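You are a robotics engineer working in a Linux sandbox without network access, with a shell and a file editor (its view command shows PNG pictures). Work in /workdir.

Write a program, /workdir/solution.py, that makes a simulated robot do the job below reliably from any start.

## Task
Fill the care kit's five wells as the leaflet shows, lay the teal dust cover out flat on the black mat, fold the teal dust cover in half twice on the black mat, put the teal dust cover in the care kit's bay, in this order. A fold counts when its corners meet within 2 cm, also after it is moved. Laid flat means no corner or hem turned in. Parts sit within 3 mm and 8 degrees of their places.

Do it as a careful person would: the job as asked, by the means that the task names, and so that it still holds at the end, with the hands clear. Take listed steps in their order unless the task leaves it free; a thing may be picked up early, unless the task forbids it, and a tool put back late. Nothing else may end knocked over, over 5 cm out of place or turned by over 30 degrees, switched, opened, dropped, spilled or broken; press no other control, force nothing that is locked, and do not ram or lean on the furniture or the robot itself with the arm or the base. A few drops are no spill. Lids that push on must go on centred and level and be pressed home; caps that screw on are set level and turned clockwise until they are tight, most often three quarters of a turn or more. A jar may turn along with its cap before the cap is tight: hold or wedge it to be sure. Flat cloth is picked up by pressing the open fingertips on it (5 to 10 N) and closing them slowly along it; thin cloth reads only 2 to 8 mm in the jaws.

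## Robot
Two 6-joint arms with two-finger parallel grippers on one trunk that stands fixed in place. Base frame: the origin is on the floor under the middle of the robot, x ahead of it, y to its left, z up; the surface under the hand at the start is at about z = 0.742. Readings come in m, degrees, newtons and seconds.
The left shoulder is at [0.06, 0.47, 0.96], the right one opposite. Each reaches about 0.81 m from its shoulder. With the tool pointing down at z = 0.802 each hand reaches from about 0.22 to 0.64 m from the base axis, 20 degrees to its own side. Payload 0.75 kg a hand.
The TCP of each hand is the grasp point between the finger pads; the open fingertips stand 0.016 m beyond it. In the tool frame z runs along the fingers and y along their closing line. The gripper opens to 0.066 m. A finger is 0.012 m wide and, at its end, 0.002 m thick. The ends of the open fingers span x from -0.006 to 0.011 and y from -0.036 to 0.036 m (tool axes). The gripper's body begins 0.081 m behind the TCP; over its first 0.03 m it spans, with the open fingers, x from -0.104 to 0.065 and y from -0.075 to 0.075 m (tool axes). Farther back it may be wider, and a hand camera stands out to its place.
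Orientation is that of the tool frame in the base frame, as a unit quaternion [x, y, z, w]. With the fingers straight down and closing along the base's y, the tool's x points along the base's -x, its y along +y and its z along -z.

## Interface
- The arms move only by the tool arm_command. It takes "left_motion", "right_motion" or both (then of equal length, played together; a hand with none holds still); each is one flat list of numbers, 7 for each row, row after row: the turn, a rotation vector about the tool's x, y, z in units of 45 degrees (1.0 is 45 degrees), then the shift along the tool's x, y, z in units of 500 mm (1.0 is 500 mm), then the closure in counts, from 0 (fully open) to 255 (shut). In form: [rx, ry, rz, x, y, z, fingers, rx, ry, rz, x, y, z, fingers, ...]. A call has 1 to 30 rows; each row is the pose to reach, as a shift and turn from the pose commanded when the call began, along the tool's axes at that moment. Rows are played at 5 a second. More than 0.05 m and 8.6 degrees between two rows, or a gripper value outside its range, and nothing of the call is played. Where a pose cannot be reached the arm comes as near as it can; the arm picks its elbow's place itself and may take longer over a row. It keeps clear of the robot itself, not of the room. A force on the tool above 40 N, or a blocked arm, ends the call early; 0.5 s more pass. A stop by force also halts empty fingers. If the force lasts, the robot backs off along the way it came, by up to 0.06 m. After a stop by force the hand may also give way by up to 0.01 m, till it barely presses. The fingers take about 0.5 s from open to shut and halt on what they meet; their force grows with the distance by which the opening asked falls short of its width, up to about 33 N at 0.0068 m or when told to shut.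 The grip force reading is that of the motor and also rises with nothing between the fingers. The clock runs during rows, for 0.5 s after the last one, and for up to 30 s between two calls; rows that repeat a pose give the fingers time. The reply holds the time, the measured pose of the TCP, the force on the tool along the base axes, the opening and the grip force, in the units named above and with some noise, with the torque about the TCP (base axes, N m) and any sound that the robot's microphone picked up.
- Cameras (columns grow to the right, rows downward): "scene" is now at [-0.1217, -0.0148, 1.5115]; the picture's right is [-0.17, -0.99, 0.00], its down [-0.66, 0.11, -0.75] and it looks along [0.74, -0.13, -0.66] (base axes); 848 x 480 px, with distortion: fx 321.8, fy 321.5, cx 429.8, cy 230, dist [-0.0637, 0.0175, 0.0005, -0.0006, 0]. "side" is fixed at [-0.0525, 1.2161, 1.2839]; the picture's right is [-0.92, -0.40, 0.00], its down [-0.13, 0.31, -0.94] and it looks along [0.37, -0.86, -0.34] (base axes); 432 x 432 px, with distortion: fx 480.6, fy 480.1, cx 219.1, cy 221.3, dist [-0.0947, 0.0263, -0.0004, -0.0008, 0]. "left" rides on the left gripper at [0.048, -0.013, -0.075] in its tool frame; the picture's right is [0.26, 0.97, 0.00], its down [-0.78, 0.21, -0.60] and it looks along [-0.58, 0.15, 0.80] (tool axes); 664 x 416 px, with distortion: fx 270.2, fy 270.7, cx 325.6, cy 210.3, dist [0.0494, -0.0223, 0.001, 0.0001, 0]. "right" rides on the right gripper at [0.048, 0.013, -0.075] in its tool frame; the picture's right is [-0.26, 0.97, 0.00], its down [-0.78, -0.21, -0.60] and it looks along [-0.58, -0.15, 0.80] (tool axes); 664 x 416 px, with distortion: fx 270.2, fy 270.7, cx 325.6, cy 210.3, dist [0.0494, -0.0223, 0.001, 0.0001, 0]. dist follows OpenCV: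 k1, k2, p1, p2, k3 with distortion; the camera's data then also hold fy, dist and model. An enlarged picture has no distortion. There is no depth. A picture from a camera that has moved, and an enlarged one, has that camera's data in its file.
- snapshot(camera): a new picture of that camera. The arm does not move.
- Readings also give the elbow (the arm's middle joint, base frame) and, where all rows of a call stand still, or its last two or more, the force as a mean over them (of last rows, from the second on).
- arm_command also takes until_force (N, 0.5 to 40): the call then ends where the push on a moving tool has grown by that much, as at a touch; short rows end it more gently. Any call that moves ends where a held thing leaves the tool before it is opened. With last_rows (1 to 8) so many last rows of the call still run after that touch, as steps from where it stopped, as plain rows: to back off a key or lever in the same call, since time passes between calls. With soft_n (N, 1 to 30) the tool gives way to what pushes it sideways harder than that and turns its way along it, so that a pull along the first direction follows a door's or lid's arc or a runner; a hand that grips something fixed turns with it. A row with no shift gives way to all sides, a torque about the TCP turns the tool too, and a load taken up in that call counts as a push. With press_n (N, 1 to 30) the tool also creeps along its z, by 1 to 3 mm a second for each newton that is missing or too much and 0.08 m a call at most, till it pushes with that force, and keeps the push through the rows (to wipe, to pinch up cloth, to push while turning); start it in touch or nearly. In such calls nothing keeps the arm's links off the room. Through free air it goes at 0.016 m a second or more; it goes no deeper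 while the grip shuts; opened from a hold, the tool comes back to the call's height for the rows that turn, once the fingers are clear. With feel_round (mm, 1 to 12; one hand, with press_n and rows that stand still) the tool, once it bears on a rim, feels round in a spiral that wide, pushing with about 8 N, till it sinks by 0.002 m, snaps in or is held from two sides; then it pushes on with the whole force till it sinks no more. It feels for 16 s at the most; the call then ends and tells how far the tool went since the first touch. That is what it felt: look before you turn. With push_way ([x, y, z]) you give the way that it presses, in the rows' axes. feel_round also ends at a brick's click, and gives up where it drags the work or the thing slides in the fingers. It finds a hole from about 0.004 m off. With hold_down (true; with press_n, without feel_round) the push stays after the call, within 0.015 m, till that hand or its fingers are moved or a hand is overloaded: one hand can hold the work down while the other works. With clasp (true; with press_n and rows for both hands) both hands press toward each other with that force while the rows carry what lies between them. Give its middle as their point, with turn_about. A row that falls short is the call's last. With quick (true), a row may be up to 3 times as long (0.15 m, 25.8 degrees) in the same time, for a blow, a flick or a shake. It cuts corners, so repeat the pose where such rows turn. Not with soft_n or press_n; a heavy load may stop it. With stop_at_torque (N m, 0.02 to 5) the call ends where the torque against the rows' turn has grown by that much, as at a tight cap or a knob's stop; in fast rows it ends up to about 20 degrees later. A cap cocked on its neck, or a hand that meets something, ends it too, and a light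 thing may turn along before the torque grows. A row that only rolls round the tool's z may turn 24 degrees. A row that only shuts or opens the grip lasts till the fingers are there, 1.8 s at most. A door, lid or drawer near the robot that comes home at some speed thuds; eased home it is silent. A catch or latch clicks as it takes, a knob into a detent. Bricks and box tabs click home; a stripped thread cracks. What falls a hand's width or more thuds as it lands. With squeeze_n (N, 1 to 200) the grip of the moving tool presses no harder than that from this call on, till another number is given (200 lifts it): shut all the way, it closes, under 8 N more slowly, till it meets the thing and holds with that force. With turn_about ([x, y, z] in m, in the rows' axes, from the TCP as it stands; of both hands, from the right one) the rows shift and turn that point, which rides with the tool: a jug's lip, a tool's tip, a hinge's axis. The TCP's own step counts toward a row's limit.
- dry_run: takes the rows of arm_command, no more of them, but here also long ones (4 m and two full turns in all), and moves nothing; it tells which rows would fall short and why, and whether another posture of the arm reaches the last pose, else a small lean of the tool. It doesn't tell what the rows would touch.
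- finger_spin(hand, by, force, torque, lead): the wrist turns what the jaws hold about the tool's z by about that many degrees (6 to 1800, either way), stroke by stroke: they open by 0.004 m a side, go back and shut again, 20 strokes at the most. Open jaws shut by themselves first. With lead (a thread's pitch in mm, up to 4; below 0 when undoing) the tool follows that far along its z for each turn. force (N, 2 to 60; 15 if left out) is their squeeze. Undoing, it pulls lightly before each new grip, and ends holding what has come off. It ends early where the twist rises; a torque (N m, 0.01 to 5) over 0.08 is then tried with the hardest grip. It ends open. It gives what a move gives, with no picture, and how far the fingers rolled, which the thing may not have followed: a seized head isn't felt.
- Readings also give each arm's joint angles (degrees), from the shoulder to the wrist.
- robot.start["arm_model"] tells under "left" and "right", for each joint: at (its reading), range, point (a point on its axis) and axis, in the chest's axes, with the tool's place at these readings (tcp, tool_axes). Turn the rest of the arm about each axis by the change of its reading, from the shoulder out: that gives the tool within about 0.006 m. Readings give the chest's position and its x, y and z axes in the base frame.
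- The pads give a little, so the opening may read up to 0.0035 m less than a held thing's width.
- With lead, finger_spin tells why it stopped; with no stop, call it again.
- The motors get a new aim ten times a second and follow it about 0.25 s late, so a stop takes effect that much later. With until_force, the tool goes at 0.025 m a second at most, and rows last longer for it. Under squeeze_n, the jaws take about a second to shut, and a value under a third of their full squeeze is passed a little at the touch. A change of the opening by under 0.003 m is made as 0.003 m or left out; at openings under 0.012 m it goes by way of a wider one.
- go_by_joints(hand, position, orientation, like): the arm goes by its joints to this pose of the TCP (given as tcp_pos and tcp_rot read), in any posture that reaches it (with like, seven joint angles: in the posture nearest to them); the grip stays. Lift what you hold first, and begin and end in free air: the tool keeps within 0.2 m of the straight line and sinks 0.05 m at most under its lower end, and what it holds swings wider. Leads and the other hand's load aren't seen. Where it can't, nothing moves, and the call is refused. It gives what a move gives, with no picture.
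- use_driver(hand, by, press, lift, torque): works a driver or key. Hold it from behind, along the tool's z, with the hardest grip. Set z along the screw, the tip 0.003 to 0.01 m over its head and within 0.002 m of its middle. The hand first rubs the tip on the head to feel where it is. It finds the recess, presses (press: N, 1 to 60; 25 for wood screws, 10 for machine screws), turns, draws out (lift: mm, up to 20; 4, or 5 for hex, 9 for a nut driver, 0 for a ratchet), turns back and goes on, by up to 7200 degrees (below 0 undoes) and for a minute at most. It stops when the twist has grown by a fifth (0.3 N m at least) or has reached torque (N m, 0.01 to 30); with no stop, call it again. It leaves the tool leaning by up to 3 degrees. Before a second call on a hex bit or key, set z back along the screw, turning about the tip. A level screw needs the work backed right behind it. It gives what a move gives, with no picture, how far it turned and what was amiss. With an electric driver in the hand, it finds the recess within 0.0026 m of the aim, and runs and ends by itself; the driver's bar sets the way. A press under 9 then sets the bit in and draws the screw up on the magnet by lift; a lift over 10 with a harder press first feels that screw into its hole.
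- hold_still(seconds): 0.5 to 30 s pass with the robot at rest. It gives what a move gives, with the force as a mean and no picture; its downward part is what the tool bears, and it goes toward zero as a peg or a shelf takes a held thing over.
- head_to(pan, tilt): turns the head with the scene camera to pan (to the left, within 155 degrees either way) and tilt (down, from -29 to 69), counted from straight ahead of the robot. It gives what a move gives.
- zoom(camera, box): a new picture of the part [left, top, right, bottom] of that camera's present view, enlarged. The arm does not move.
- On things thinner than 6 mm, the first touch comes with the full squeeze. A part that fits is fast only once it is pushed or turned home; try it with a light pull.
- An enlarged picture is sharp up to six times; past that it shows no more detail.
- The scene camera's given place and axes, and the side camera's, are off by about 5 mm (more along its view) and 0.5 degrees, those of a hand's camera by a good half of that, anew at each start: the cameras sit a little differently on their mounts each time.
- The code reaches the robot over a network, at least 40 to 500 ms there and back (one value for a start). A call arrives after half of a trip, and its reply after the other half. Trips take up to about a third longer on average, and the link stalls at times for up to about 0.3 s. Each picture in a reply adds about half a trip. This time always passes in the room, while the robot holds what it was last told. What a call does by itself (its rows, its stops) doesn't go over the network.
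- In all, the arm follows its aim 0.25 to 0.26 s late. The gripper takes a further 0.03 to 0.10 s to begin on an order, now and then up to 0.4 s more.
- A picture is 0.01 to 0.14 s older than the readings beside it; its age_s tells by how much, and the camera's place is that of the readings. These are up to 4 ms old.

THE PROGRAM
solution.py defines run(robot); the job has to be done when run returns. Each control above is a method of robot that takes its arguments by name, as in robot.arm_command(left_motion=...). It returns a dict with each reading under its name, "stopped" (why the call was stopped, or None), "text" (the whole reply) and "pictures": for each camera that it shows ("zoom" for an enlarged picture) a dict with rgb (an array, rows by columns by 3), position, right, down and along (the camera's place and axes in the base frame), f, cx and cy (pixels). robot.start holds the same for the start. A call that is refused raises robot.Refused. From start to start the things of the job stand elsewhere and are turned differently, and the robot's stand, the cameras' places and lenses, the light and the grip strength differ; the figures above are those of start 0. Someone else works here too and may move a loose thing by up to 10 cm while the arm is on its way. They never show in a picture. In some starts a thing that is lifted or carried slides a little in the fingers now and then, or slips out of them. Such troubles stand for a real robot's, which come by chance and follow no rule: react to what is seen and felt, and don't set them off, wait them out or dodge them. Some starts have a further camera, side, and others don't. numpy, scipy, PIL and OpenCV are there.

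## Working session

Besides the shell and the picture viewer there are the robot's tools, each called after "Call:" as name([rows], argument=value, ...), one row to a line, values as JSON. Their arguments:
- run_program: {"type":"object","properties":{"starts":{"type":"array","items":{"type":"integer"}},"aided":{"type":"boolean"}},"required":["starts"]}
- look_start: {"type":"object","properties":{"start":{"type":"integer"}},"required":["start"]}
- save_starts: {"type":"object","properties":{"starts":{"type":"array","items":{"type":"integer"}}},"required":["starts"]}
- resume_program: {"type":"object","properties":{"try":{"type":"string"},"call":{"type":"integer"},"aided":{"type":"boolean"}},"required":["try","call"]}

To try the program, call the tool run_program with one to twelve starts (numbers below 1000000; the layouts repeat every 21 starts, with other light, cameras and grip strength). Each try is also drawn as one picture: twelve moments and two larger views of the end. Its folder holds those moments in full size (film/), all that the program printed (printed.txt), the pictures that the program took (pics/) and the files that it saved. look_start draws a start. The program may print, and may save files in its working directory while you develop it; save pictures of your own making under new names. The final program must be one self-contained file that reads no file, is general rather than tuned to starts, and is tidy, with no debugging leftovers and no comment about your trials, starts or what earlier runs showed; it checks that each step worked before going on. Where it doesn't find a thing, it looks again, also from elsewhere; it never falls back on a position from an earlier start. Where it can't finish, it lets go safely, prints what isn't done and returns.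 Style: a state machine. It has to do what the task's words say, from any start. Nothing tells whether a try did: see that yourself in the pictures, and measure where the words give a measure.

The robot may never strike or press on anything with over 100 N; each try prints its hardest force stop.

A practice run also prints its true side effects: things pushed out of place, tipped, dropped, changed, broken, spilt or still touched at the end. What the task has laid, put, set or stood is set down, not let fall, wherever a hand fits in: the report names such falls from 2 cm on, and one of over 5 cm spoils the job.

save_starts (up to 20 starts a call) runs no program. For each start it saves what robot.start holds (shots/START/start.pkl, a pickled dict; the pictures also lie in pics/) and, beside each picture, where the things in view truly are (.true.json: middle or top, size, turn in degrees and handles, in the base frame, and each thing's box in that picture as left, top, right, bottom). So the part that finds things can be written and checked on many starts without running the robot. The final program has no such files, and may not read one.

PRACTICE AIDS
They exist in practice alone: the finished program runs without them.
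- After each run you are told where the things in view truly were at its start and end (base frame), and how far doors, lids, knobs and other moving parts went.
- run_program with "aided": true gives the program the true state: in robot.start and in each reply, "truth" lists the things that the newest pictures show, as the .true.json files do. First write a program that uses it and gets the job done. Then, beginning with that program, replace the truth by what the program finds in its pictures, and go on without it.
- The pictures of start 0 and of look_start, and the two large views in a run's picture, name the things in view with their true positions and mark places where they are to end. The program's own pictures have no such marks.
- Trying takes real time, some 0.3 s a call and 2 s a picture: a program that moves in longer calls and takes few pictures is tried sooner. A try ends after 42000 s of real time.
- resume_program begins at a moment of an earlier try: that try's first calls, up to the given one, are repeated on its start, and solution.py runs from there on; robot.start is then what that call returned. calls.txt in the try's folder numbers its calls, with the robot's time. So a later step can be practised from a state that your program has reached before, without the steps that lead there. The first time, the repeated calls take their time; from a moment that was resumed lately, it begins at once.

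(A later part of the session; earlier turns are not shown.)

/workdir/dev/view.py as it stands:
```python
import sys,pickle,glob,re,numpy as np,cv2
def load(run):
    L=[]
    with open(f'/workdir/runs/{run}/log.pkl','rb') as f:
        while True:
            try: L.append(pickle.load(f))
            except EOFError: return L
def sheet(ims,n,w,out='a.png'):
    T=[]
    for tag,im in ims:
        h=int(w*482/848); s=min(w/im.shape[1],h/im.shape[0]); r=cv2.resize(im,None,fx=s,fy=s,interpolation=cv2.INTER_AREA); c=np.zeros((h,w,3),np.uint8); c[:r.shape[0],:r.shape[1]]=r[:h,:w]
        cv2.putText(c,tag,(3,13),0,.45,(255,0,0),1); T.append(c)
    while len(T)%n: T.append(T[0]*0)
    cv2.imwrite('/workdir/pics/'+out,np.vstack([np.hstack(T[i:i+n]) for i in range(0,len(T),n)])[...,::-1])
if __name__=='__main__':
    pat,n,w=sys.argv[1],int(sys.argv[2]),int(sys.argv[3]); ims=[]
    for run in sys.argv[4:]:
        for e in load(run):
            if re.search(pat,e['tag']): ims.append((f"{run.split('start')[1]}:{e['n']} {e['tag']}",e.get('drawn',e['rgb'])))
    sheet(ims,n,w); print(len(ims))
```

View /workdir/pics/a.png

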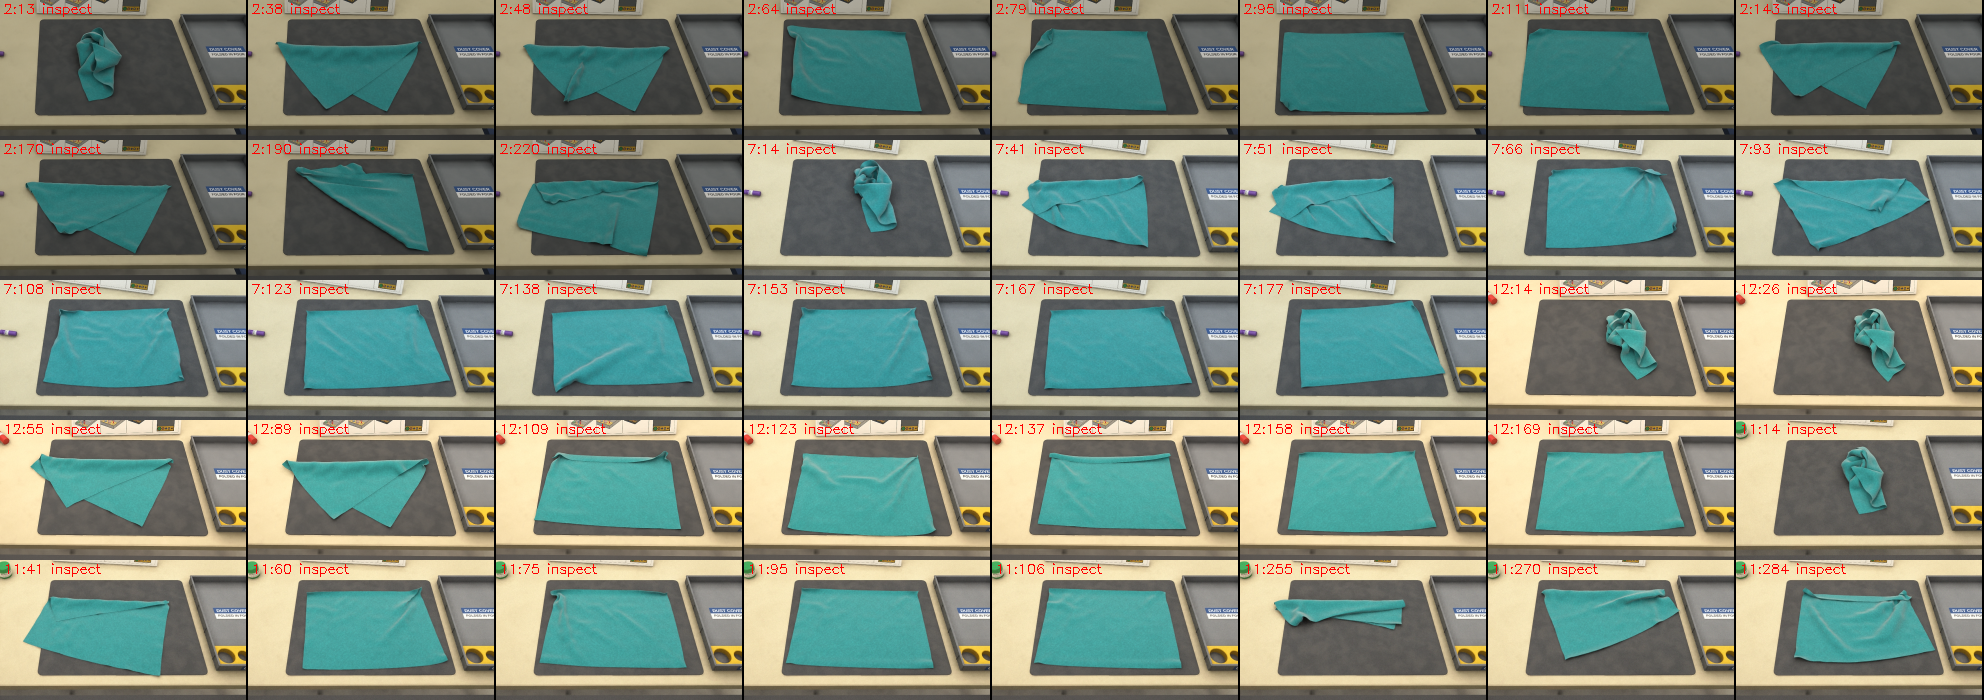

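```bash
cd /workdir/dev; python3 view.py '^spine|^laid' 6 330 119_start{0,1,3,8,10,11,13}; cd ../runs; for s in 0 1 3 8 10 11 13; do echo $s $(grep -hE "^F spine|handover" 119_start$s/out.txt | sed 's/F spine *//; s/   */ /g; s/\([0-9]\.[0-9]\)[0-9]*/\1/g' | tr '\n' '|'); done
```

```text
31
0 handover 30 51.4 28|w 2.9 tip [0, 2, 13]|w 2.9 tip [2, 0, 12]|w 3.6 tip [3, 1, 14]|
1 handover 20 53.6 34|w 2.2 tip [-1, 0, 12]|w 1.9 tip [3, -2, 9]|w 1.9 tip [4, -2, 9]| handover 20 51.8 34|w 3.4 tip [0, 0, 12]|w 3.6 tip [3, -1, 12]|
3 handover 0 74.4 40|w 3.0 tip [0, 1, 12]|w 8.0 tip [5, -1, 11]| handover 0 73.2 40|w 4.1 tip [0, 1, 14]|w 3.7 tip [3, -1, 10]|
8 handover 30 52.7 28|w 0.0 tip [0, 0, 13]|w 2.5 tip [3, 2, 15]|w 1.9 tip [5, -4, 9]| handover 25 53.8 34|w 2.2 tip [1, 0, 13]|w 1.9 tip [3, -3, 9]|w 1.9 tip [4, -4, 9]|
10 handover 0 74.0 40|w 3.4 tip [-1, 0, 12]|w 6.8 tip [3, 0, 12]|
11 handover 0 76.4 40|w 2.8 tip [-1, 2, 13]|w 2.8 tip [2, -1, 8]|w 2.8 tip [4, -1, 9]|
13 handover 30 52.6 28|w 3.4 tip [-1, 0, 12]|w 8.6 tip [2, -2, 9]|
```

View /workdir/pics/a.png

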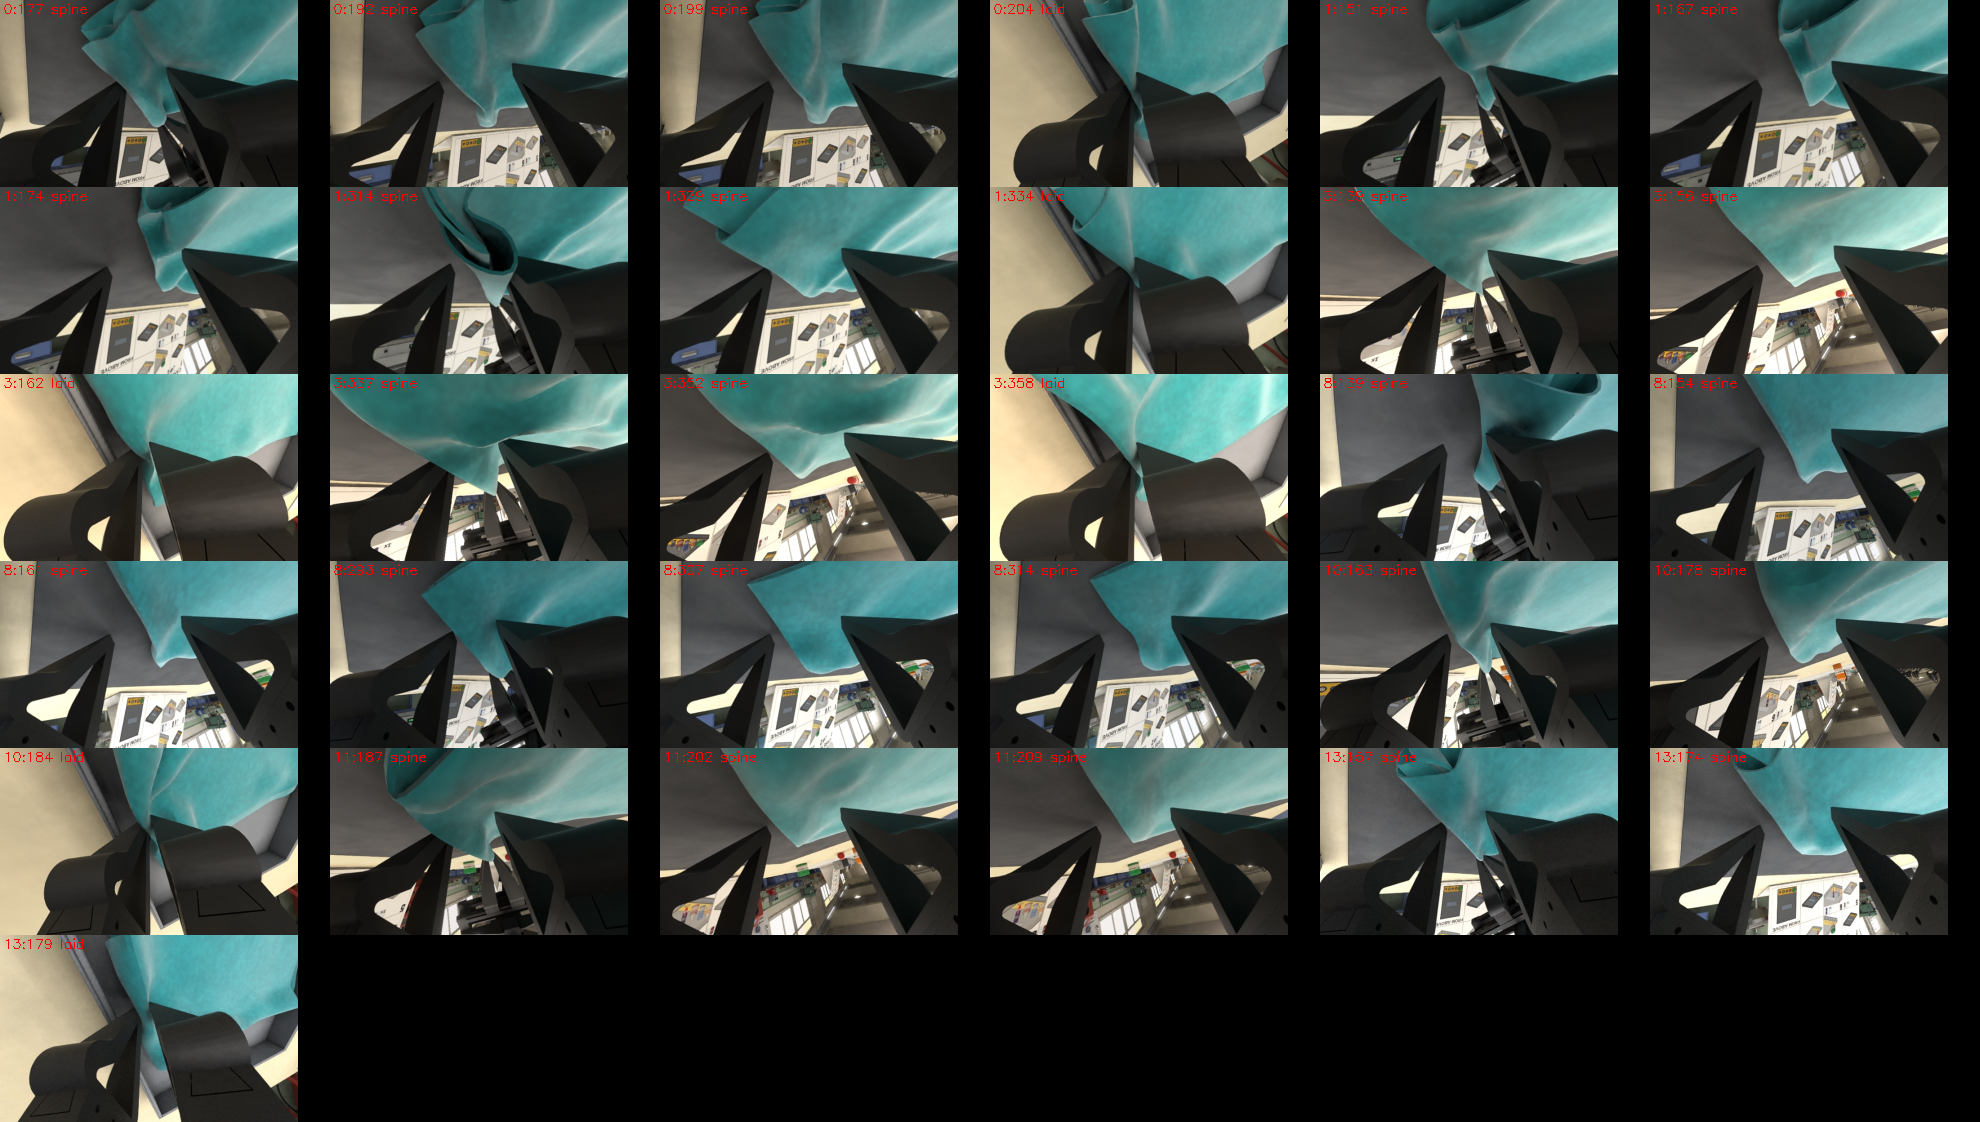

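```bash
cd /workdir/runs; grep -h "level " 119_start*/out.txt | awk '{printf "%s ",$3}'; echo; grep -h "hand camera" 119_start*/out.txt | awk '{printf "%.1f ",$3*1000}'; echo; grep -B12 -A3 "passed its limit" 119_start0/out.txt | cut -c1-200; grep -B6 -A3 "passed its limit" 119_start4/out.txt | cut -c1-200;  grep -B8 -A3 "passed its limit" 119_start8/out.txt | cut -c1-200; cat ../dev/mock52.py
```

```text
-0.3 0.23 -0.14 0.12 -0.02 -0.18 0.25 0.02 0.02 -0.22 0.08 -0.26 -0.37 0.1 0.19 -0.26 -0.08 0.35 -0.33 0.11 0.01 -0.19 -0.7 0.34 -0.07 -0.22 -1.08 -0.32 
-1.7 0.0 -0.7 1.0 0.5 0.3 -0.7 2.0 1.0 1.0 2.0 -1.0 -1.7 -1.5 
   stretch 0.357 0.3548 [ 7.2 -2.6 -2. ] [10.3 18.7  9.6]
   stretch 0.377 0.3752 [ 4.2 -2.7 -5.9] [10.5 18.2  8.8]
   stretch 0.397 0.3951 [11.4 -2.8  5.4] [10.1 16.8  9. ]
   stretch 0.417 0.4146 [ 6.  -2.7 -3.8] [ 9.1 16.7  8.7]
   stretch 0.437 0.4353 [ 0.6 -3.5 -8.5] [10.1 15.6  7.9]
   stretch 0.457 0.4531 [ 3.3 -3.2 -6. ] [ 8.6 17.8  6.7]
   stretch 0.477 0.4688 [ 1.2 -8.  -7.8] [10.2 19.9  7.5]
HUNG open 0.14 top 1.025 [[0.225, -0.014, 0.931], [0.194, -0.083, 0.858], [0.215, 0.298, 0.765], [0.206, 0.405, 1.012]] sides [0.105 0.393 0.269 0.427] diag [0.354 0.512] [0.0017, 0.009]
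LAID [([0.0, 15.0, 3.0], 1.7), ([-86.0, -49.0, -8.0], 9.0)]
== STATE inspect 46 t 108
SEE inspect 51 open 0.68 top 0.761 [[0.447, 0.013, 0.746], [0.419, -0.089, 0.753], [0.304, 0.318, 0.743], [0.535, 0.395, 0.757]] sides [0.106 0.423 0.244 0.392] diag [0.337 0.498] area 0.0959
hems [np.float64(1.28), np.float64(3.08)]
   [stopped] 54 stopped in row 14 (left hand): the force on the tool passed its limit at 47 N (the readings are from after the stop); the commanded pose is now the measured one
a pinch missed the dust cover
== STATE inspect 60 t 139
SEE inspect 66 open 0.68 top 0.771 [[0.449, 0.009, 0.747], [0.417, -0.082, 0.753], [0.319, 0.335, 0.743], [0.551, 0.392, 0.764]] sides [0.097 0.428 0.24  0.397] diag [0.351 0.493] area 0.0964
   [stopped] 10 stopped in row 8 (left hand): the force on the tool passed its limit at 49 N (the readings are from after the stop); the commanded pose is now the measured one
F CYCLE (11, 0.056)
== STATE inspect 16 t 41
SEE inspect 17 open 0.18 top 0.808 [[0.553, -0.078, 0.743], [0.619, -0.152, 0.745], [0.474, -0.091, 0.777], [0.375, -0.097, 0.743]] sides [0.099 0.161 0.105 0.179] diag [0.087 0.25 ] area 0.0258
== STATE inspect 226 t 525
SEE inspect 228 open 0.96 top 0.755 [[0.316, 0.342, 0.743], [0.625, 0.326, 0.743], [0.624, -0.082, 0.746], [0.314, -0.091, 0.743]] sides [0.309 0.408 0.31  0.433] diag [0.524 0.52 ] area 0.1318
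flat? 0.998 [ 0.014 -0.02   0.012 -0.01 ] [ 0.001  0.01  -0.002  0.005] [0.165 0.22 ]
== END fold_once 228 531.1
== STATE fold_once 228 t 531
F flat z [1, 1, 1, 4] sides [309, 310, 433, 408]
F ridge    ridge-wise [219, 214, -217, -216] cross [-120, 134, -117, 149] z [1, 1, 1, 4] [2.2, 2.2]
F laid     ridge-wise [218, 217, -216, -215] cross [-122, -136, -123, -155] z [4, 2, 2, 4] [2.2, 2.2]
   [stopped] 241 stopped in row 3 (right hand): the force on the tool passed its limit at 40 N (the readings are from after the stop); the commanded pose is now the measured one
== STATE bare_hem 242 t 569
SEE strip 249 open 0.51 top 0.766 [[0.31, 0.288, 0.745], [0.297, 0.284, 0.744], [0.367, -0.143, 0.746], [0.399, -0.137, 0.743]] sides [0.014 0.433 0.033 0.434] diag [0.435 0.433] area 0.0716
   rect (array([0.4125, 0.0865]), array([-0.2131,  0.977 ]), array([0.1844, 0.4372]))
from mock47 import *
exec(sys.argv[2],G)
import builtins
G['hem_band']=lambda cam,near,out:(near,.008); B=itertools.cycle([0,.008,.008]); Job.see_bare=lambda s,*a:dict.fromkeys(HANDS,next(B)); G['FOUR_LAYERS']=0
G['hook']=lambda *a: a[:2]==('note','handover') and builtins.print('  ',a[1:])
for n in eval(sys.argv[1]):
    m,job,c=real(n); print('=====',n,c,job.mat.centre); x,y=job.mat.centre
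    job.cloth=find_cloth(top_camera(rect(x-.165,x+.135,y-.215,y+.225),c)); state='fold_once'
    def see(tag):
        s=SIDE[job.far]
        if tag=='strip': t=G['CREASE_AT']*[1,s]; e=way(180+s*G['STRIP_TURN']); n=normal_of(e)*.22; e=e*.148
        else: t=G['PACKET_FROM']+[abs(way(job.spine_way()))@[.22,.075],.04*way(job.spine_way())[1]]; e=way(job.spine_way()+180)*.215; n=way(job.spine_way()+90)*.075; print('  packet on mat',abs(job.mat.local(np.array([t+n,t-n,t-n+e,t+n+e]))).max(0)-MAT_HALF)
        return find_cloth(top_camera(np.array([t+n,t-n,t-n+e,t+n+e]),c))
    job.see_cloth=see
    while state:
        try:
            k0=len(m.trace); s0=state; state=getattr(job,state)(); print('  ',s0,report(m,job,k0)); len(sys.argv)>3 and s0==sys.argv[3] and print([round(1e3*between_hands(*[job.rig[h].true_chain(r[h])[:2] for h in HANDS],0.)) for r in m.trace[k0::2]],[round(r['right'][4],2) for r in m.trace[k0::4]]); s0=='fold_twice' and print('   leans',[(job.rig[h].pose[1][:2,2]@np.c_[way(job.spine_way()),way(job.spine_way()+90)]*57).round() for h in HANDS])
        except Trouble as e: print('  ',s0,'TROUBLE',e); break
        except Exception: traceback.print_exc(limit=-4); break
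```

```bash
cd /workdir/dev; cat devkit.py; sed -n 150,335p p2_arm.py
```

```text
# ================= DEV
import pickle, time, os, json, io, glob
np.set_printoptions(precision=4,suppress=True,linewidth=200)
class Spy:
    def __init__(s,robot): s._r=robot; s.start=robot.start; s.Refused=robot.Refused; s.n=0; s.truth=robot.start.get('truth'); s.t=robot.start.get('t',0); s.last=robot.start
    def __getattr__(s,k):
        f=getattr(s._r,k)
        def g(**kw):
            s.n+=1; r=f(**kw)
            if r.get('truth'): s.truth=r['truth']
            if 't' in r: s.t=r['t']; s.last=r
            if r.get('stopped'): print('   [stopped]',s.n,r['stopped'])
            for line in str(r.get('text','')).split('\n'):
                if 'out of reach' in line and k!='dry_run': print('   [reply]',s.n,line[:200])
            for key in r:
                if 'short' in key or 'sound' in key or 'hear' in key: print('   [reply]',s.n,key,r[key])
            return r
        return g
    def thing(s,n):
        for t in s.truth or []:
            if n in t['name']: return t
LOG=[]
def keep(job,cam,tag,**kw):
    d=dict(cam.__dict__); d.update(tag=tag,n=job.rig.robot.n,truth=job.rig.robot.truth,poses={h:(*job.rig[h].pose,job.rig[h].opening) for h in HANDS},**kw)
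    with open('log.pkl','ab') as f: pickle.dump(d,f)
    return cam
def start_key(robot):
    s=robot.start['pictures']['scene']; return '%.1f_%.1f_%.1f'%(s['f'],s['cx'],s['cy'])
def ckpt(job,**kw):
    rig=job.rig; spy=rig.robot; rig.robot=None; head=rig.head
    if head is not None: rig.head=copy.copy(head); rig.head.rgb=None
    with open('ckpt_%d.pkl'%spy.n,'wb') as f: pickle.dump(dict(key=np.r_[spy.t,spy.last['left_tcp_pos'],spy.last['right_tcp_pos']],n=spy.n,blob=dumps(job),kw=kw),f)
    rig.robot=spy; rig.head=head
class _P(pickle.Pickler):
    def persistent_id(s,o):
        if isinstance(o,type) and globals().get(o.__name__) is o and o.__module__==Job.__module__: return o.__name__
class _U(pickle.Unpickler):
    def persistent_load(s,n): return globals()[n]
def dumps(o):
    b=io.BytesIO(); _P(b,protocol=2).dump(o); return b.getvalue()
def loads(b): return _U(io.BytesIO(b)).load()
def resumed(robot):
    st=robot.start; key=np.r_[st['t'],st['left_tcp_pos'],st['right_tcp_pos']]; best=None
    for fn in glob.glob('/workdir/runs/*/ckpt_*.pkl'):
        d=pickle.load(open(fn,'rb')); e=abs(d['key']-key)@np.r_[.01,np.ones(6)]
        if best is None or e<best[0]: best=e,fn,d
    print('resumed from',best[:2]); job=loads(best[2]['blob']); spy=Spy(robot); spy.n=best[2]['n']; job.rig.robot=spy; job.rig.note(dict(st,stopped=None)); job.kw=best[2]['kw']
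    return spy,job,job.rig
def use_cal(job,fn):
    d=pickle.load(open(fn,'rb')); rig=job.rig
    for h in HANDS: rig[h].fit=d[h]
    job.mat=Mat(*d['mat']); rig.head_turn,rig.head_shift=d['head']; rig.look('scene')
def quick_setup(robot):
    if robot.start['t']>0: return resumed(robot)
    spy=Spy(robot); job=Job(spy); rig=job.rig; fn='/workdir/dev/cache/cal_%s.pkl'%start_key(robot)
    job.survey()
    if os.path.exists(fn): use_cal(job,fn)
    else:
        job.calibrate(); d={h:rig[h].fit for h in HANDS}; d['mat']=(job.mat.centre,job.mat.turn); d['head']=(rig.head_turn,rig.head_shift)
        pickle.dump(d,open('cal_%s.pkl'%start_key(robot),'wb'))
    return spy,job,rig
def dev_blocks(job):
    c=job.mat.centre; job.kit=Kit([.3285,c[1]-.395],0)
    return [job.kit.block]+[block_of(ITEMS[k],job.kit.seat(k)) for k in range(5)]+(find_leaflet(job.rig.head,job.mat) or [Block(c+[.33,0.03],.85,half=(.1,.25)),Block(c+[.37,0.03],1.01,half=(.08,.25))])
def gaps(job,tag):
    t=job.rig.robot.thing('cover')
    if t is None: return print(tag,'no truth')
    C=np.array(t['own_corners']); D=length(C[:,None]-C[None]); P=length(C[:,None,:2]-C[None,:,:2])
    print('G %-9s n%d t%.0f top %.3f rel %s max %.0f plan %.0f sides %s w %s'%(tag,job.rig.robot.n,job.rig.robot.t,t['top_z'],np.round((C-np.r_[C[:,:2].mean(0),MAT_Z])*1e3).astype(int).tolist(),D.max()*1e3,P.max()*1e3,np.round(length(C-np.roll(C,-1,0))*1e3).astype(int),[round(job.rig[h].opening*1e3,1) for h in HANDS]))
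def mine(job):
    """true corners in the program's frame"""
    C=own(job.rig.robot); c=job.mat.centre[1]; c=min((.12,.07,-.08,-.18),key=lambda v:abs(v-c)); return np.c_[job.mat.place(C[:,:2]-[.48,c]),C[:,2]]
def frame(job,tag,origin=None,bay=False):
    if job.rig.robot.thing('cover') is None or job.along is None or tag in('ridge','hanging'): return
    C=mine(job); F=np.array([job.along,job.out]) if not(bay or tag=='laid') else np.array([[0,1],[-SIDE[job.turner],0]])
    o=C[:,:2].mean(0) if origin is None else origin[:2]; R=np.c_[(C[:,:2]-o)@F.T,C[:,2]-MAT_Z]*1e3
    if tag=='strip':
        i=int(np.argmin(C[:,0])); job.order=[i,i^1,3-(i^1),3-i]
    R=R[getattr(job,'order',[0,1,2,3])]; print('F %-8s'%tag,R.round().astype(int).tolist(),'w',[round(job.rig[h].opening*1e3,1) for h in HANDS])
def own(spy): return np.array(spy.thing('cover')['own_corners'])
def status(rig,h,goal=None,tag=''):
    a=rig[h]; p,R=a.pose
    print('%s n%d t%.1f %s tip'%(tag,rig.robot.n,rig.robot.t,h[0]),a.tip,'' if goal is None else 'err %s %s dq %s'%(((p-goal[0])*1e3).round(1),np.degrees(rotvec(R@goal[1].T)).round(1),np.degrees(a.q-a.solve(*goal,a.q)).round(2)),'F',a.force,'w',a.opening,lean(rig,h))

import builtins
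def print(*a,**k):
    with open('out.txt','a') as f: builtins.print(*a,**k,file=f)
def cover(spy):
    t=spy.thing('cover')
    return None if t is None else 'open %.2f top %.3f corners %s'%(t['lies_open'],t['top_z'],t['own_corners'])
_send=Rig.send
def _logged_send(self,tracks,**o):
    ok=_send(self,tracks,**o)
    with open('joints.pkl','ab') as f:
        pickle.dump(dict(n=self.robot.n,ok=ok,moved=list(tracks),**{h:(self[h].aim.copy(),self[h].q.copy(),self[h].force,np.array(self.robot.last[h+'_torque']),self[h].adrift,self[h].jacobian(*[self[h].chain(self[h].q)[i] for i in (0,2,3)]),self[h].load(*[self[h].chain(self[h].q)[i] for i in (0,2,3)])) for h in HANDS}),f)
    return ok
Rig.send=_logged_send
def variant(tag):
    for k in range(100):
        try: os.mkdir('/workdir/dev/cache/var_%s_%d'%(tag,k)); return k
        except FileExistsError: pass
def lean(rig,h): R=rig[h].pose[1]; return 'bank %.2f tilt %.2f'%(np.degrees(np.arcsin(R[2,1])),np.degrees(np.arcsin(R[2,0])))
def corners_txt(spy):
    t=spy.thing('cover')
    if t is None: return None
    C=np.array(t['own_corners']); return 'open %.2f top %.3f %s sides %s diag %s'%(t['lies_open'],t['top_z'],C.tolist(),length(C-np.roll(C,-1,0)).round(3),length(C[:2]-C[2:]).round(3))
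PICS={'hover':False,'down':False,'lift':True}
def item_truth(spy,k):
    t=spy.thing(('tub','bottle','tap tube','gun','vial')[k] if k else 'grease tub'); return t and (t['centre'],t['tilt'])
def in_hand(job):
    t=item_truth(job.rig.robot,job.number); l=job.load
    return t and 'true-believed %s tilt %s believed %.1f'%(((np.array(t[0])-middle_of(l.item,l.place))*1e3).round(0),t[1],np.degrees(np.arccos(min(1,l.place.axis[2]))))
def hook(kind,*a):
    if kind=='kit': job,cam,sh=a; keep(job,cam,'kit'); print('  kit',job.kit.centre,round(job.kit.turn,2),sh.round(2),'true bay',(job.rig.robot.thing('bay') or {}).get('top'))
    elif kind=='left': keep(a[0],a[1],'left')
    elif kind=='seated' and (length(a[2])>.004 or a[3]<.38): job,k,d,sh=a; print('  seated?',k,(d*1e3).round(1),round(sh,2),item_truth(job.rig.robot,k))
    elif kind=='found':
        job,k,f=a
        if job.places[k].axis[2]<.99 or max(x[0] for x in f)<1.5: print('  found',k,[round(x[0],2) for x in f],job.places[k],item_truth(job.rig.robot,k))
    elif kind=='plan': v=a[0].move; print('  PLAN',a[0].number,v.name,'packs' if v.packs else v.goal,'lean %.0f az %.0f > %.0f'%(np.degrees(np.arccos(min(1,-v.take[2,2]))),azimuth_of(v.take),azimuth_of(v.put)))
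    elif kind=='grasp': job,cam,p,q,sh=a; keep(job,cam,'grasp%d%s'%(job.number,job.move.name[0])); print('  hover shift',((q.foot-p.foot)*1e3).round(1),'share %.2f'%sh,q.axis,item_truth(job.rig.robot,job.number))
    elif kind=='at': job,pose=a; print('  at err',((job.load.arm.pose[0]-pose[0])*1e3).round(1),'hold',job.load.foot,job.load.axis)
    elif kind=='over': job,cam=a; keep(job,cam,'over%d%s'%(job.number,job.move.name[0]),load=tuple(job.load.place)); print('  over w %.4f'%job.load.arm.opening,in_hand(job))
    elif kind=='review': l,m,f,sw=a; print('  review match %.2f slide %.1f swing %d'%(m,(f-l.foot)@l.axis*1e3,sw))
    elif kind in('held','home'):
        job=a[0]; cam=a[1]; keep(job,cam,'%s%d%s'%(kind,job.number,job.move.name[0]),load=tuple(job.load.place)); print('  ',kind,in_hand(job))
    elif kind=='astray': rig,h,q=a; print('  ASTRAY',h,np.degrees(rig[h].q-q).round(1))
    elif kind=='wells': job,k,sh=a; print('  wells',((k.seat(job.number).foot-job.kit.seat(job.number).foot)*1e3).round(1),round(k.turn-job.kit.turn,2),sh.round(2))
    elif kind=='lowered': job,p=a; l=job.load; print('  lowered %.3f err'%p.foot[2],((l.place.foot-p.foot)*1e3).round(1),'tilt',np.degrees(l.place.axis[:2]).round(1),'F',l.arm.force,'w',l.arm.opening)
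    elif kind=='felt': print('  FELT',in_hand(a[0]))
    elif kind in('hover','down','shut','lift'):
        rig,P=a
        for h,p in P.items():
            if kind=='hover': print('  PINCH',h,'cost %.2f'%p.cost,p.point,'w %.3f az %.0f tilt %.0f'%(p.opening,p.azimuth,p.tilt),p.layers,p.still)
            else: status(rig,h,None,'  '+kind+' off %s'%((rig[h].pose[0]-p.pose(.035*(kind=='lift'),None if kind=='down' else 0)[0])*1e3).round(1))
            if PICS.get(kind): keep(JOB,rig.look(h),kind+h[0])
    elif kind=='open':
        rig,P=a; print('  opened',corners_txt(rig.robot))
        for h in P: keep(JOB,rig.look(h),kind+h[0])
    elif kind=='see':
        job,cam,tag=a; keep(job,cam,tag); print('SEE',tag,job.rig.robot.n,corners_txt(job.rig.robot),'area',job.cloth and round(job.cloth.area,4))
        if tag in('strip','rough','packet'): gaps(job,tag); print('   rect',job.cloth.rectangle())
    elif kind=='stage': gaps(a[0],a[1]); frame(a[0],a[1])
    elif kind=='note': print('  ',*a)
    elif kind=='eye':
        job,h,tag=a; keep(job,job.rig.look(h),tag,along=job.along,out=job.out,turner=h,mat=(job.mat.centre,job.mat.turn)); frame(job,tag,job.rig[h].tip)
    elif kind=='both':
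        job,h,tag=a; tip=job.rig[h].tip; kw=dict(along=job.along,out=job.out,tail=job.tail,turner=h,mat=(job.mat.centre,job.mat.turn))
        keep(job,job.rig.enlarge(np.array([tip+[dx,dy,dz] for dx in(-.08,.08) for dy in(-.1,.1) for dz in(-.02,.03)])),tag+'H',**kw)
        keep(job,job.rig.look(h),tag,**kw); frame(job,tag,tip)
    elif kind=='corner':
        job,cam,tag,near,c=a; keep(job,cam,tag); F=np.array([job.along,job.out]); print('  corner',tag,'-guess',((c-near)@F.T*1e3).round()); frame(job,tag,c)
    elif kind=='stack':
        job,tag=a; C=mine(job); c=C.mean(0); frame(job,tag,None,tag=='bay')
        if length(C-c).max()<.06:
            keep(job,job.rig.enlarge(at(c[:2]+[[-.08,-.1],[.06,.1],[-.08,.1],[.06,-.1]],MAT_Z)),'stack'+tag)
            if tag=='bay':
                travel(job.rig,{'right':leaned(job.rig['right'],at(c[:2]+[.035,-.03],MAT_Z+.075),attitude(-45))},job.blocks,FULL_OPENING); keep(job,job.rig.look('right'),'close'); job.park()
    elif kind=='jib':
        job,O,ex,ey=a; F=np.array([at(ex,0),at(unit(ey),0),UP]); O=at(O,MAT_Z)
        print('  JIB tip',(F@(job.rig['right'].tip-O)*1e3).round().astype(int),'corners',((own(job.rig.robot)-O)@F.T*1e3).round().astype(int).tolist())
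    elif kind=='half':
        job=a[0]; m=(job.rig['left'].tip+job.rig['right'].tip)/2; keep(job,job.rig.enlarge(np.array([m+[dx,dy,dz] for dx in(-.17,.15) for dy in(-.27,.27) for dz in(0,-.1)])),'half'); gaps(job,'half')
    elif kind=='ridge':
        gaps(a[0],'ridge')
    elif kind=='hanging' and not PICS.get('hanging'): gaps(a[0],'hanging')
    elif kind=='hanging':
        job=a[0]; m=(job.rig['left'].tip+job.rig['right'].tip)/2; d=job.rig['left'].tip-m; d=d+unit(d)*.04; keep(job,job.rig.enlarge(np.array([m+d+[0,0,.02],m-d+[0,0,.02],m+d+[-.02,0,-.19],m-d+[-.02,0,-.19]])),'hanging'); gaps(job,'hanging')
    elif kind=='hung':
        job=a[0]; y=job.mat.centre[1]; keep(job,job.rig.enlarge(np.array([[.205,y-.28,1.02],[.205,y+.28,1.02],[.205,y,.72]])),'hung'); print('HUNG',corners_txt(job.rig.robot),[job.rig[h].opening for h in HANDS])
    elif kind=='laid':
        job=a[0]; C=mine(job); print('LAID',[(np.round((C[np.argmin(length(C-job.rig[h].tip))]-job.rig[h].tip)*[1,SIDE[h],1]*1e3).tolist(),round(job.rig[h].opening*1e3,1)) for h in HANDS])
    elif kind=='folded':
        job,goals=a
        for h in goals: status(job.rig,h,None,'  folded goal %s'%goals[h]); keep(job,job.rig.look(h),'folded'+h[0])
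        print('  ',corners_txt(job.rig.robot))
    elif kind=='bay':
        job=a[0]; x,y=job.kit.bay; keep(job,job.rig.enlarge(at([[x-.25,y-.16],[x-.25,y+.16],[x+.2,y-.16],[x+.2,y+.16]],MAT_Z)),'bay'); print('BAY',corners_txt(job.rig.robot)); gaps(job,'bay')
ITEM_STATES=('next_item','search','plan_item','grasp','deliver','set_down','insert','recover_item')
def drive(job,state,limit,until=()):
    global JOB; JOB=job; spy=job.rig.robot; import traceback; fails=0
    while state and spy.t<limit and state not in until:
        print('== STATE',state,spy.n,'t %.0f'%spy.t); ckpt(job,state=state)
        try: state=getattr(job,state)()
        except Trouble as e:
            print('SLIP' if isinstance(e,Slip) else 'TROUBLE',e); fails+=1
            state=None if state.startswith('recover') or fails>9 else 'recover_item' if state in ITEM_STATES else 'recover'
        except Exception: print(traceback.format_exc()); break
    print('== END',state,spy.n,spy.t); ckpt(job,state=state); return state
def clear_items(job):
    rig=job.rig; arm=rig['left']; c=job.mat.centre[1]; P=[]
    for k in range(5):
        t=item_truth(rig.robot,k)
        if t and t[0][1]<c+.42: P.append((np.array(t[0][:2]),ITEMS[k].radius))
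    path=[]
    for p,r in sorted(P,key=lambda e:-e[0][1]):
        w=ITEMS[0].radius; a=p-[0,r+.018]; b=np.array([np.clip(p[0],.33,.66),c+.45])
        path+=[leaned(arm,at(s,z),attitude(-90,0),.58) for s,z in((a,.87),(a,.752),(b,.752),(b-[0,.02],.87))]
    if not path: return
    try:
        travel(rig,{'left':path[0]},job.blocks,.006)
        for i in range(0,len(path),4):
            if not rig.move({'left':path[i:i+4]},.22): rig.move({'left':[lifted(arm,arm.pose,.9)]})
    except Trouble as e: print('clear',e)
    job.park()

def blend(start, goal, share):
    """The pose part of the way between two poses."""
    return start[0] + (goal[0] - start[0]) * share, start[1] @ rot(rotvec(start[1].T @ goal[1]) * share)


def counts(opening):
    return float(np.clip(255 * (1 - opening / FULL_OPENING), 0, 255))


class Rig:
    """The robot's controls, in true coordinates and with the joints' sag and friction made up for."""

    def __init__(self, robot):
        self.robot = robot
        self.arms = {name: Arm(name, robot.start) for name in HANDS}
        self.stopped = None
        self.head_turn, self.head_shift = np.eye(3), np.zeros(3)
        self.head = None

    def __getitem__(self, name):
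        return self.arms[name]

    def note(self, reply):
        for arm in self.arms.values():
            arm.read(reply)
        self.stopped = reply["stopped"] or ("out of reach" if "out of reach" in reply.get("text", "") else None)
        return reply

    def wait(self, seconds):
        self.note(self.robot.hold_still(seconds=seconds))

    def jump(self, name, q):
        """Goes to a posture by the joints, in free air; after it the arm's aim is known exactly."""
        arm = self[name]
        aim = q - arm.play(q)[0]
        pos, axes = arm.chain(aim)[:2]
        like = np.insert(np.degrees(aim), 2, 0.0)
        self.note(self.robot.go_by_joints(hand=name, position=pos.tolist(), like=like.tolist(),
                                          orientation=Rotation.from_matrix(axes).as_quat().tolist()))
        arm.aim, arm.adrift = aim, False

    def arrive(self, postures):
        """Checks, in free air, that the hands have come to the ends of these tracks, and sets them right if not."""
        for name, track in postures.items():
            arm, limit = self[name], self[name].play(track[-1])[1] + 0.028
            if (abs(arm.q - track[-1]) > limit).any():
                hook("astray", self, name, track[-1])
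                self.jump(name, track[-1])
                if (abs(arm.q - track[-1]) > 1.5 * limit).any():
                    raise Trouble(f"the {name} hand is held up on its way")

    def motion(self, name, rows):
        """Rows of joint aims and a grip, in the form that the robot takes."""
        origin, frame = self[name].chain(self[name].aim)[:2]
        poses = [self[name].chain(row)[:2] for row in rows]
        return np.ravel([np.r_[np.degrees(rotvec(frame.T @ axes)) / 45, (pos - origin) @ frame / 0.5, row[6]]
                         for (pos, axes), row in zip(poses, rows)]).tolist()

    def allows(self, name, postures):
        """True unless the robot would hold the arm back on this track, for the sake of its own body."""
        rows = self.aims(name, postures)
        rows = rows[::-math.ceil(len(rows) / 30)][::-1]
        return "fall short" not in self.robot.dry_run(**{name + "_motion": self.motion(name, rows)})["text"]

    def send(self, tracks, **options):
        """Plays rows of joint aims and a grip, one list for each hand. False if the robot stopped early."""
        rows = {name: [np.r_[self[name].aim, self[name].grip]] for name in tracks}
        for k in range(len(next(iter(tracks.values())))):
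            parts = 1
            for name, track in tracks.items():
                before, after = self[name].chain(rows[name][-1]), self[name].chain(track[k])
                turn = math.degrees(length(rotvec(before[1].T @ after[1])))
                parts = max(parts, math.ceil(length(after[0] - before[0]) / 0.048), math.ceil(turn / 8.3))
            for name, track in tracks.items():
                rows[name] += list(np.linspace(rows[name][-1], track[k], parts + 1)[1:])
        total = len(next(iter(rows.values()))) - 1
        size = math.ceil(total / math.ceil(total / 30))
        for first in range(1, total + 1, size):
            motions = {name + "_motion": self.motion(name, track[first:first + size]) for name, track in rows.items()}
            reply = self.note(self.robot.arm_command(**motions, **options))
            for name, track in rows.items():
                last = track[first:first + size][-1]
                self[name].aim, self[name].grip = last[:6], last[6]
            if self.stopped:
                for arm in (self[name] for name in (HANDS if reply["stopped"] else rows)):
                    arm.aim, arm.adrift = arm.q - arm.play(arm.q)[0], True
                return False
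        return True

    def trace(self, paths, speed, spin, begin=None):
        """Joint readings, row by row, that take each hand along its path of poses; the hands keep in step."""
        postures = {name: [begin[name] if begin else self[name].q] for name in paths}
        now = {name: self[name].true_chain(postures[name][0])[:2] for name in paths}
        legs = len(next(iter(paths.values())))
        spans = []
        for leg in range(legs):
            span = 1e-6
            for name, path in paths.items():
                start, goal = path[leg - 1] if leg else now[name], path[leg]
                span = max(span, length(goal[0] - start[0]) / speed,
                           math.degrees(length(rotvec(start[1].T @ goal[1]))) / spin)
            spans.append(span)
        times = np.r_[0, np.cumsum(spans)]
        for moment in np.linspace(0, times[-1], max(1, math.ceil(times[-1] / 0.2)) + 1)[1:]:
            leg = min(int(np.searchsorted(times, moment)) - 1, legs - 1)
            for name, path in paths.items():
                pose = blend(path[leg - 1] if leg else now[name], path[leg], (moment - times[leg]) / spans[leg])
                q = self[name].solve(*pose, postures[name][-1])
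                if q is None:
                    raise Trouble(f"the {name} hand cannot reach {np.round(pose[0], 3)}")
                postures[name].append(q)
        return postures

    def aims(self, name, postures, opening=None):
        """Rows that lead each joint by as much as it will trail."""
        arm, rows = self[name], []
        grips = np.linspace(arm.grip, arm.grip if opening is None else counts(opening), len(postures))[1:]
        for before, q, closure in zip(postures, postures[1:], grips):
            sag, trail = arm.play(q)
            rows.append(np.r_[q - sag + trail * np.clip((q - before) / 0.0008, -1, 1), closure])
        return rows

    def move(self, paths, speed=0.18, spin=36.0, opening=None, **options):
        """Takes hands along straight legs through the given true poses. False if the robot stopped early."""
        return self.follow(self.trace(paths, speed, spin), opening, **options)

    def follow(self, postures, opening=None, **options):
        openings = opening if isinstance(opening, dict) else dict.fromkeys(postures, opening)
        return self.send({name: self.aims(name, track, openings[name]) for name, track in postures.items()}, **options)

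    def creep(self, name, goal, rows=1):
        """Rows to a near goal that lead each joint by as much as it trails now, if it goes on the same way."""
        arm = self[name]
        q = arm.solve(*goal, arm.q)
        if q is None:
            raise Trouble(f"the {name} hand cannot reach {np.round(goal[0], 3)}")
        sag, trail = arm.play(arm.q)
        error = q - arm.q
        lead = (arm.aim + sag - arm.q) * np.sign(error)
        lead = np.where(lead > 0.5 * trail, np.minimum(lead, 2 * trail), 0.85 * trail) * np.sign(error)
        return [np.r_[np.where(abs(error) > 0.0006, step - arm.play(step)[0] + lead, arm.aim), arm.grip]
                for step in np.linspace(arm.q, q, rows + 1)[1:]]

    def settle(self, goals, within=0.0008, tries=4):
        """Works off what is left between the hands and their goals, in free air."""
        for _ in range(tries):
            tracks = {name: self.creep(name, (pos, axes)) for name, (pos, axes) in goals.items()
                      if length(self[name].pose[0] - pos) > within or length(rotvec(self[name].pose[1].T @ axes)) > 0.012}
            if not tracks or not self.send(tracks):
                return

    def jaws(self, names, opening, rows=1, **options):
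        """Changes the opening over so many rows while the arms hold their aims."""
        tracks = {name: [np.r_[self[name].aim, closure]
                         for closure in np.linspace(self[name].grip, counts(opening), rows + 1)[1:]] for name in names}
        return self.send(tracks, **options)

    def turn_head(self, pan, tilt):
        self.note(self.robot.head_to(pan=pan, tilt=tilt))
        self.wait(0.5)

    def _true_camera(self, name, picture):
        camera = Camera(picture)
        if name == "scene":
            return camera.placed(camera.axes @ self.head_turn, camera.pos + camera.axes @ self.head_shift)
        arm = self[name]
        camera.mount = arm.read_axes.T @ camera.axes, (camera.pos - arm.read_pos) @ arm.read_axes
        camera.q, camera.opening = arm.q, arm.opening
        camera.axes, camera.pos = arm.camera_pose(arm.q, camera.mount)
        return camera

    def look(self, name):
        camera = self._true_camera(name, self.robot.snapshot(camera=name)["pictures"][name])
        if name == "scene":
            self.head = camera
        return camera

    def enlarge(self, points, margin=6):
        """An enlarged picture from the head camera that holds all these points."""
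        pixels = self.head.pixel(points)
        low = np.clip(pixels.min(0) - margin, 0, self.head.size - 21)
        high = np.clip(pixels.max(0) + margin, low + 20, self.head.size - 1)
        reply = self.robot.zoom(camera="scene", box=[int(v) for v in (*low, *high)])
        return self._true_camera("scene", reply["pictures"]["zoom"])
```

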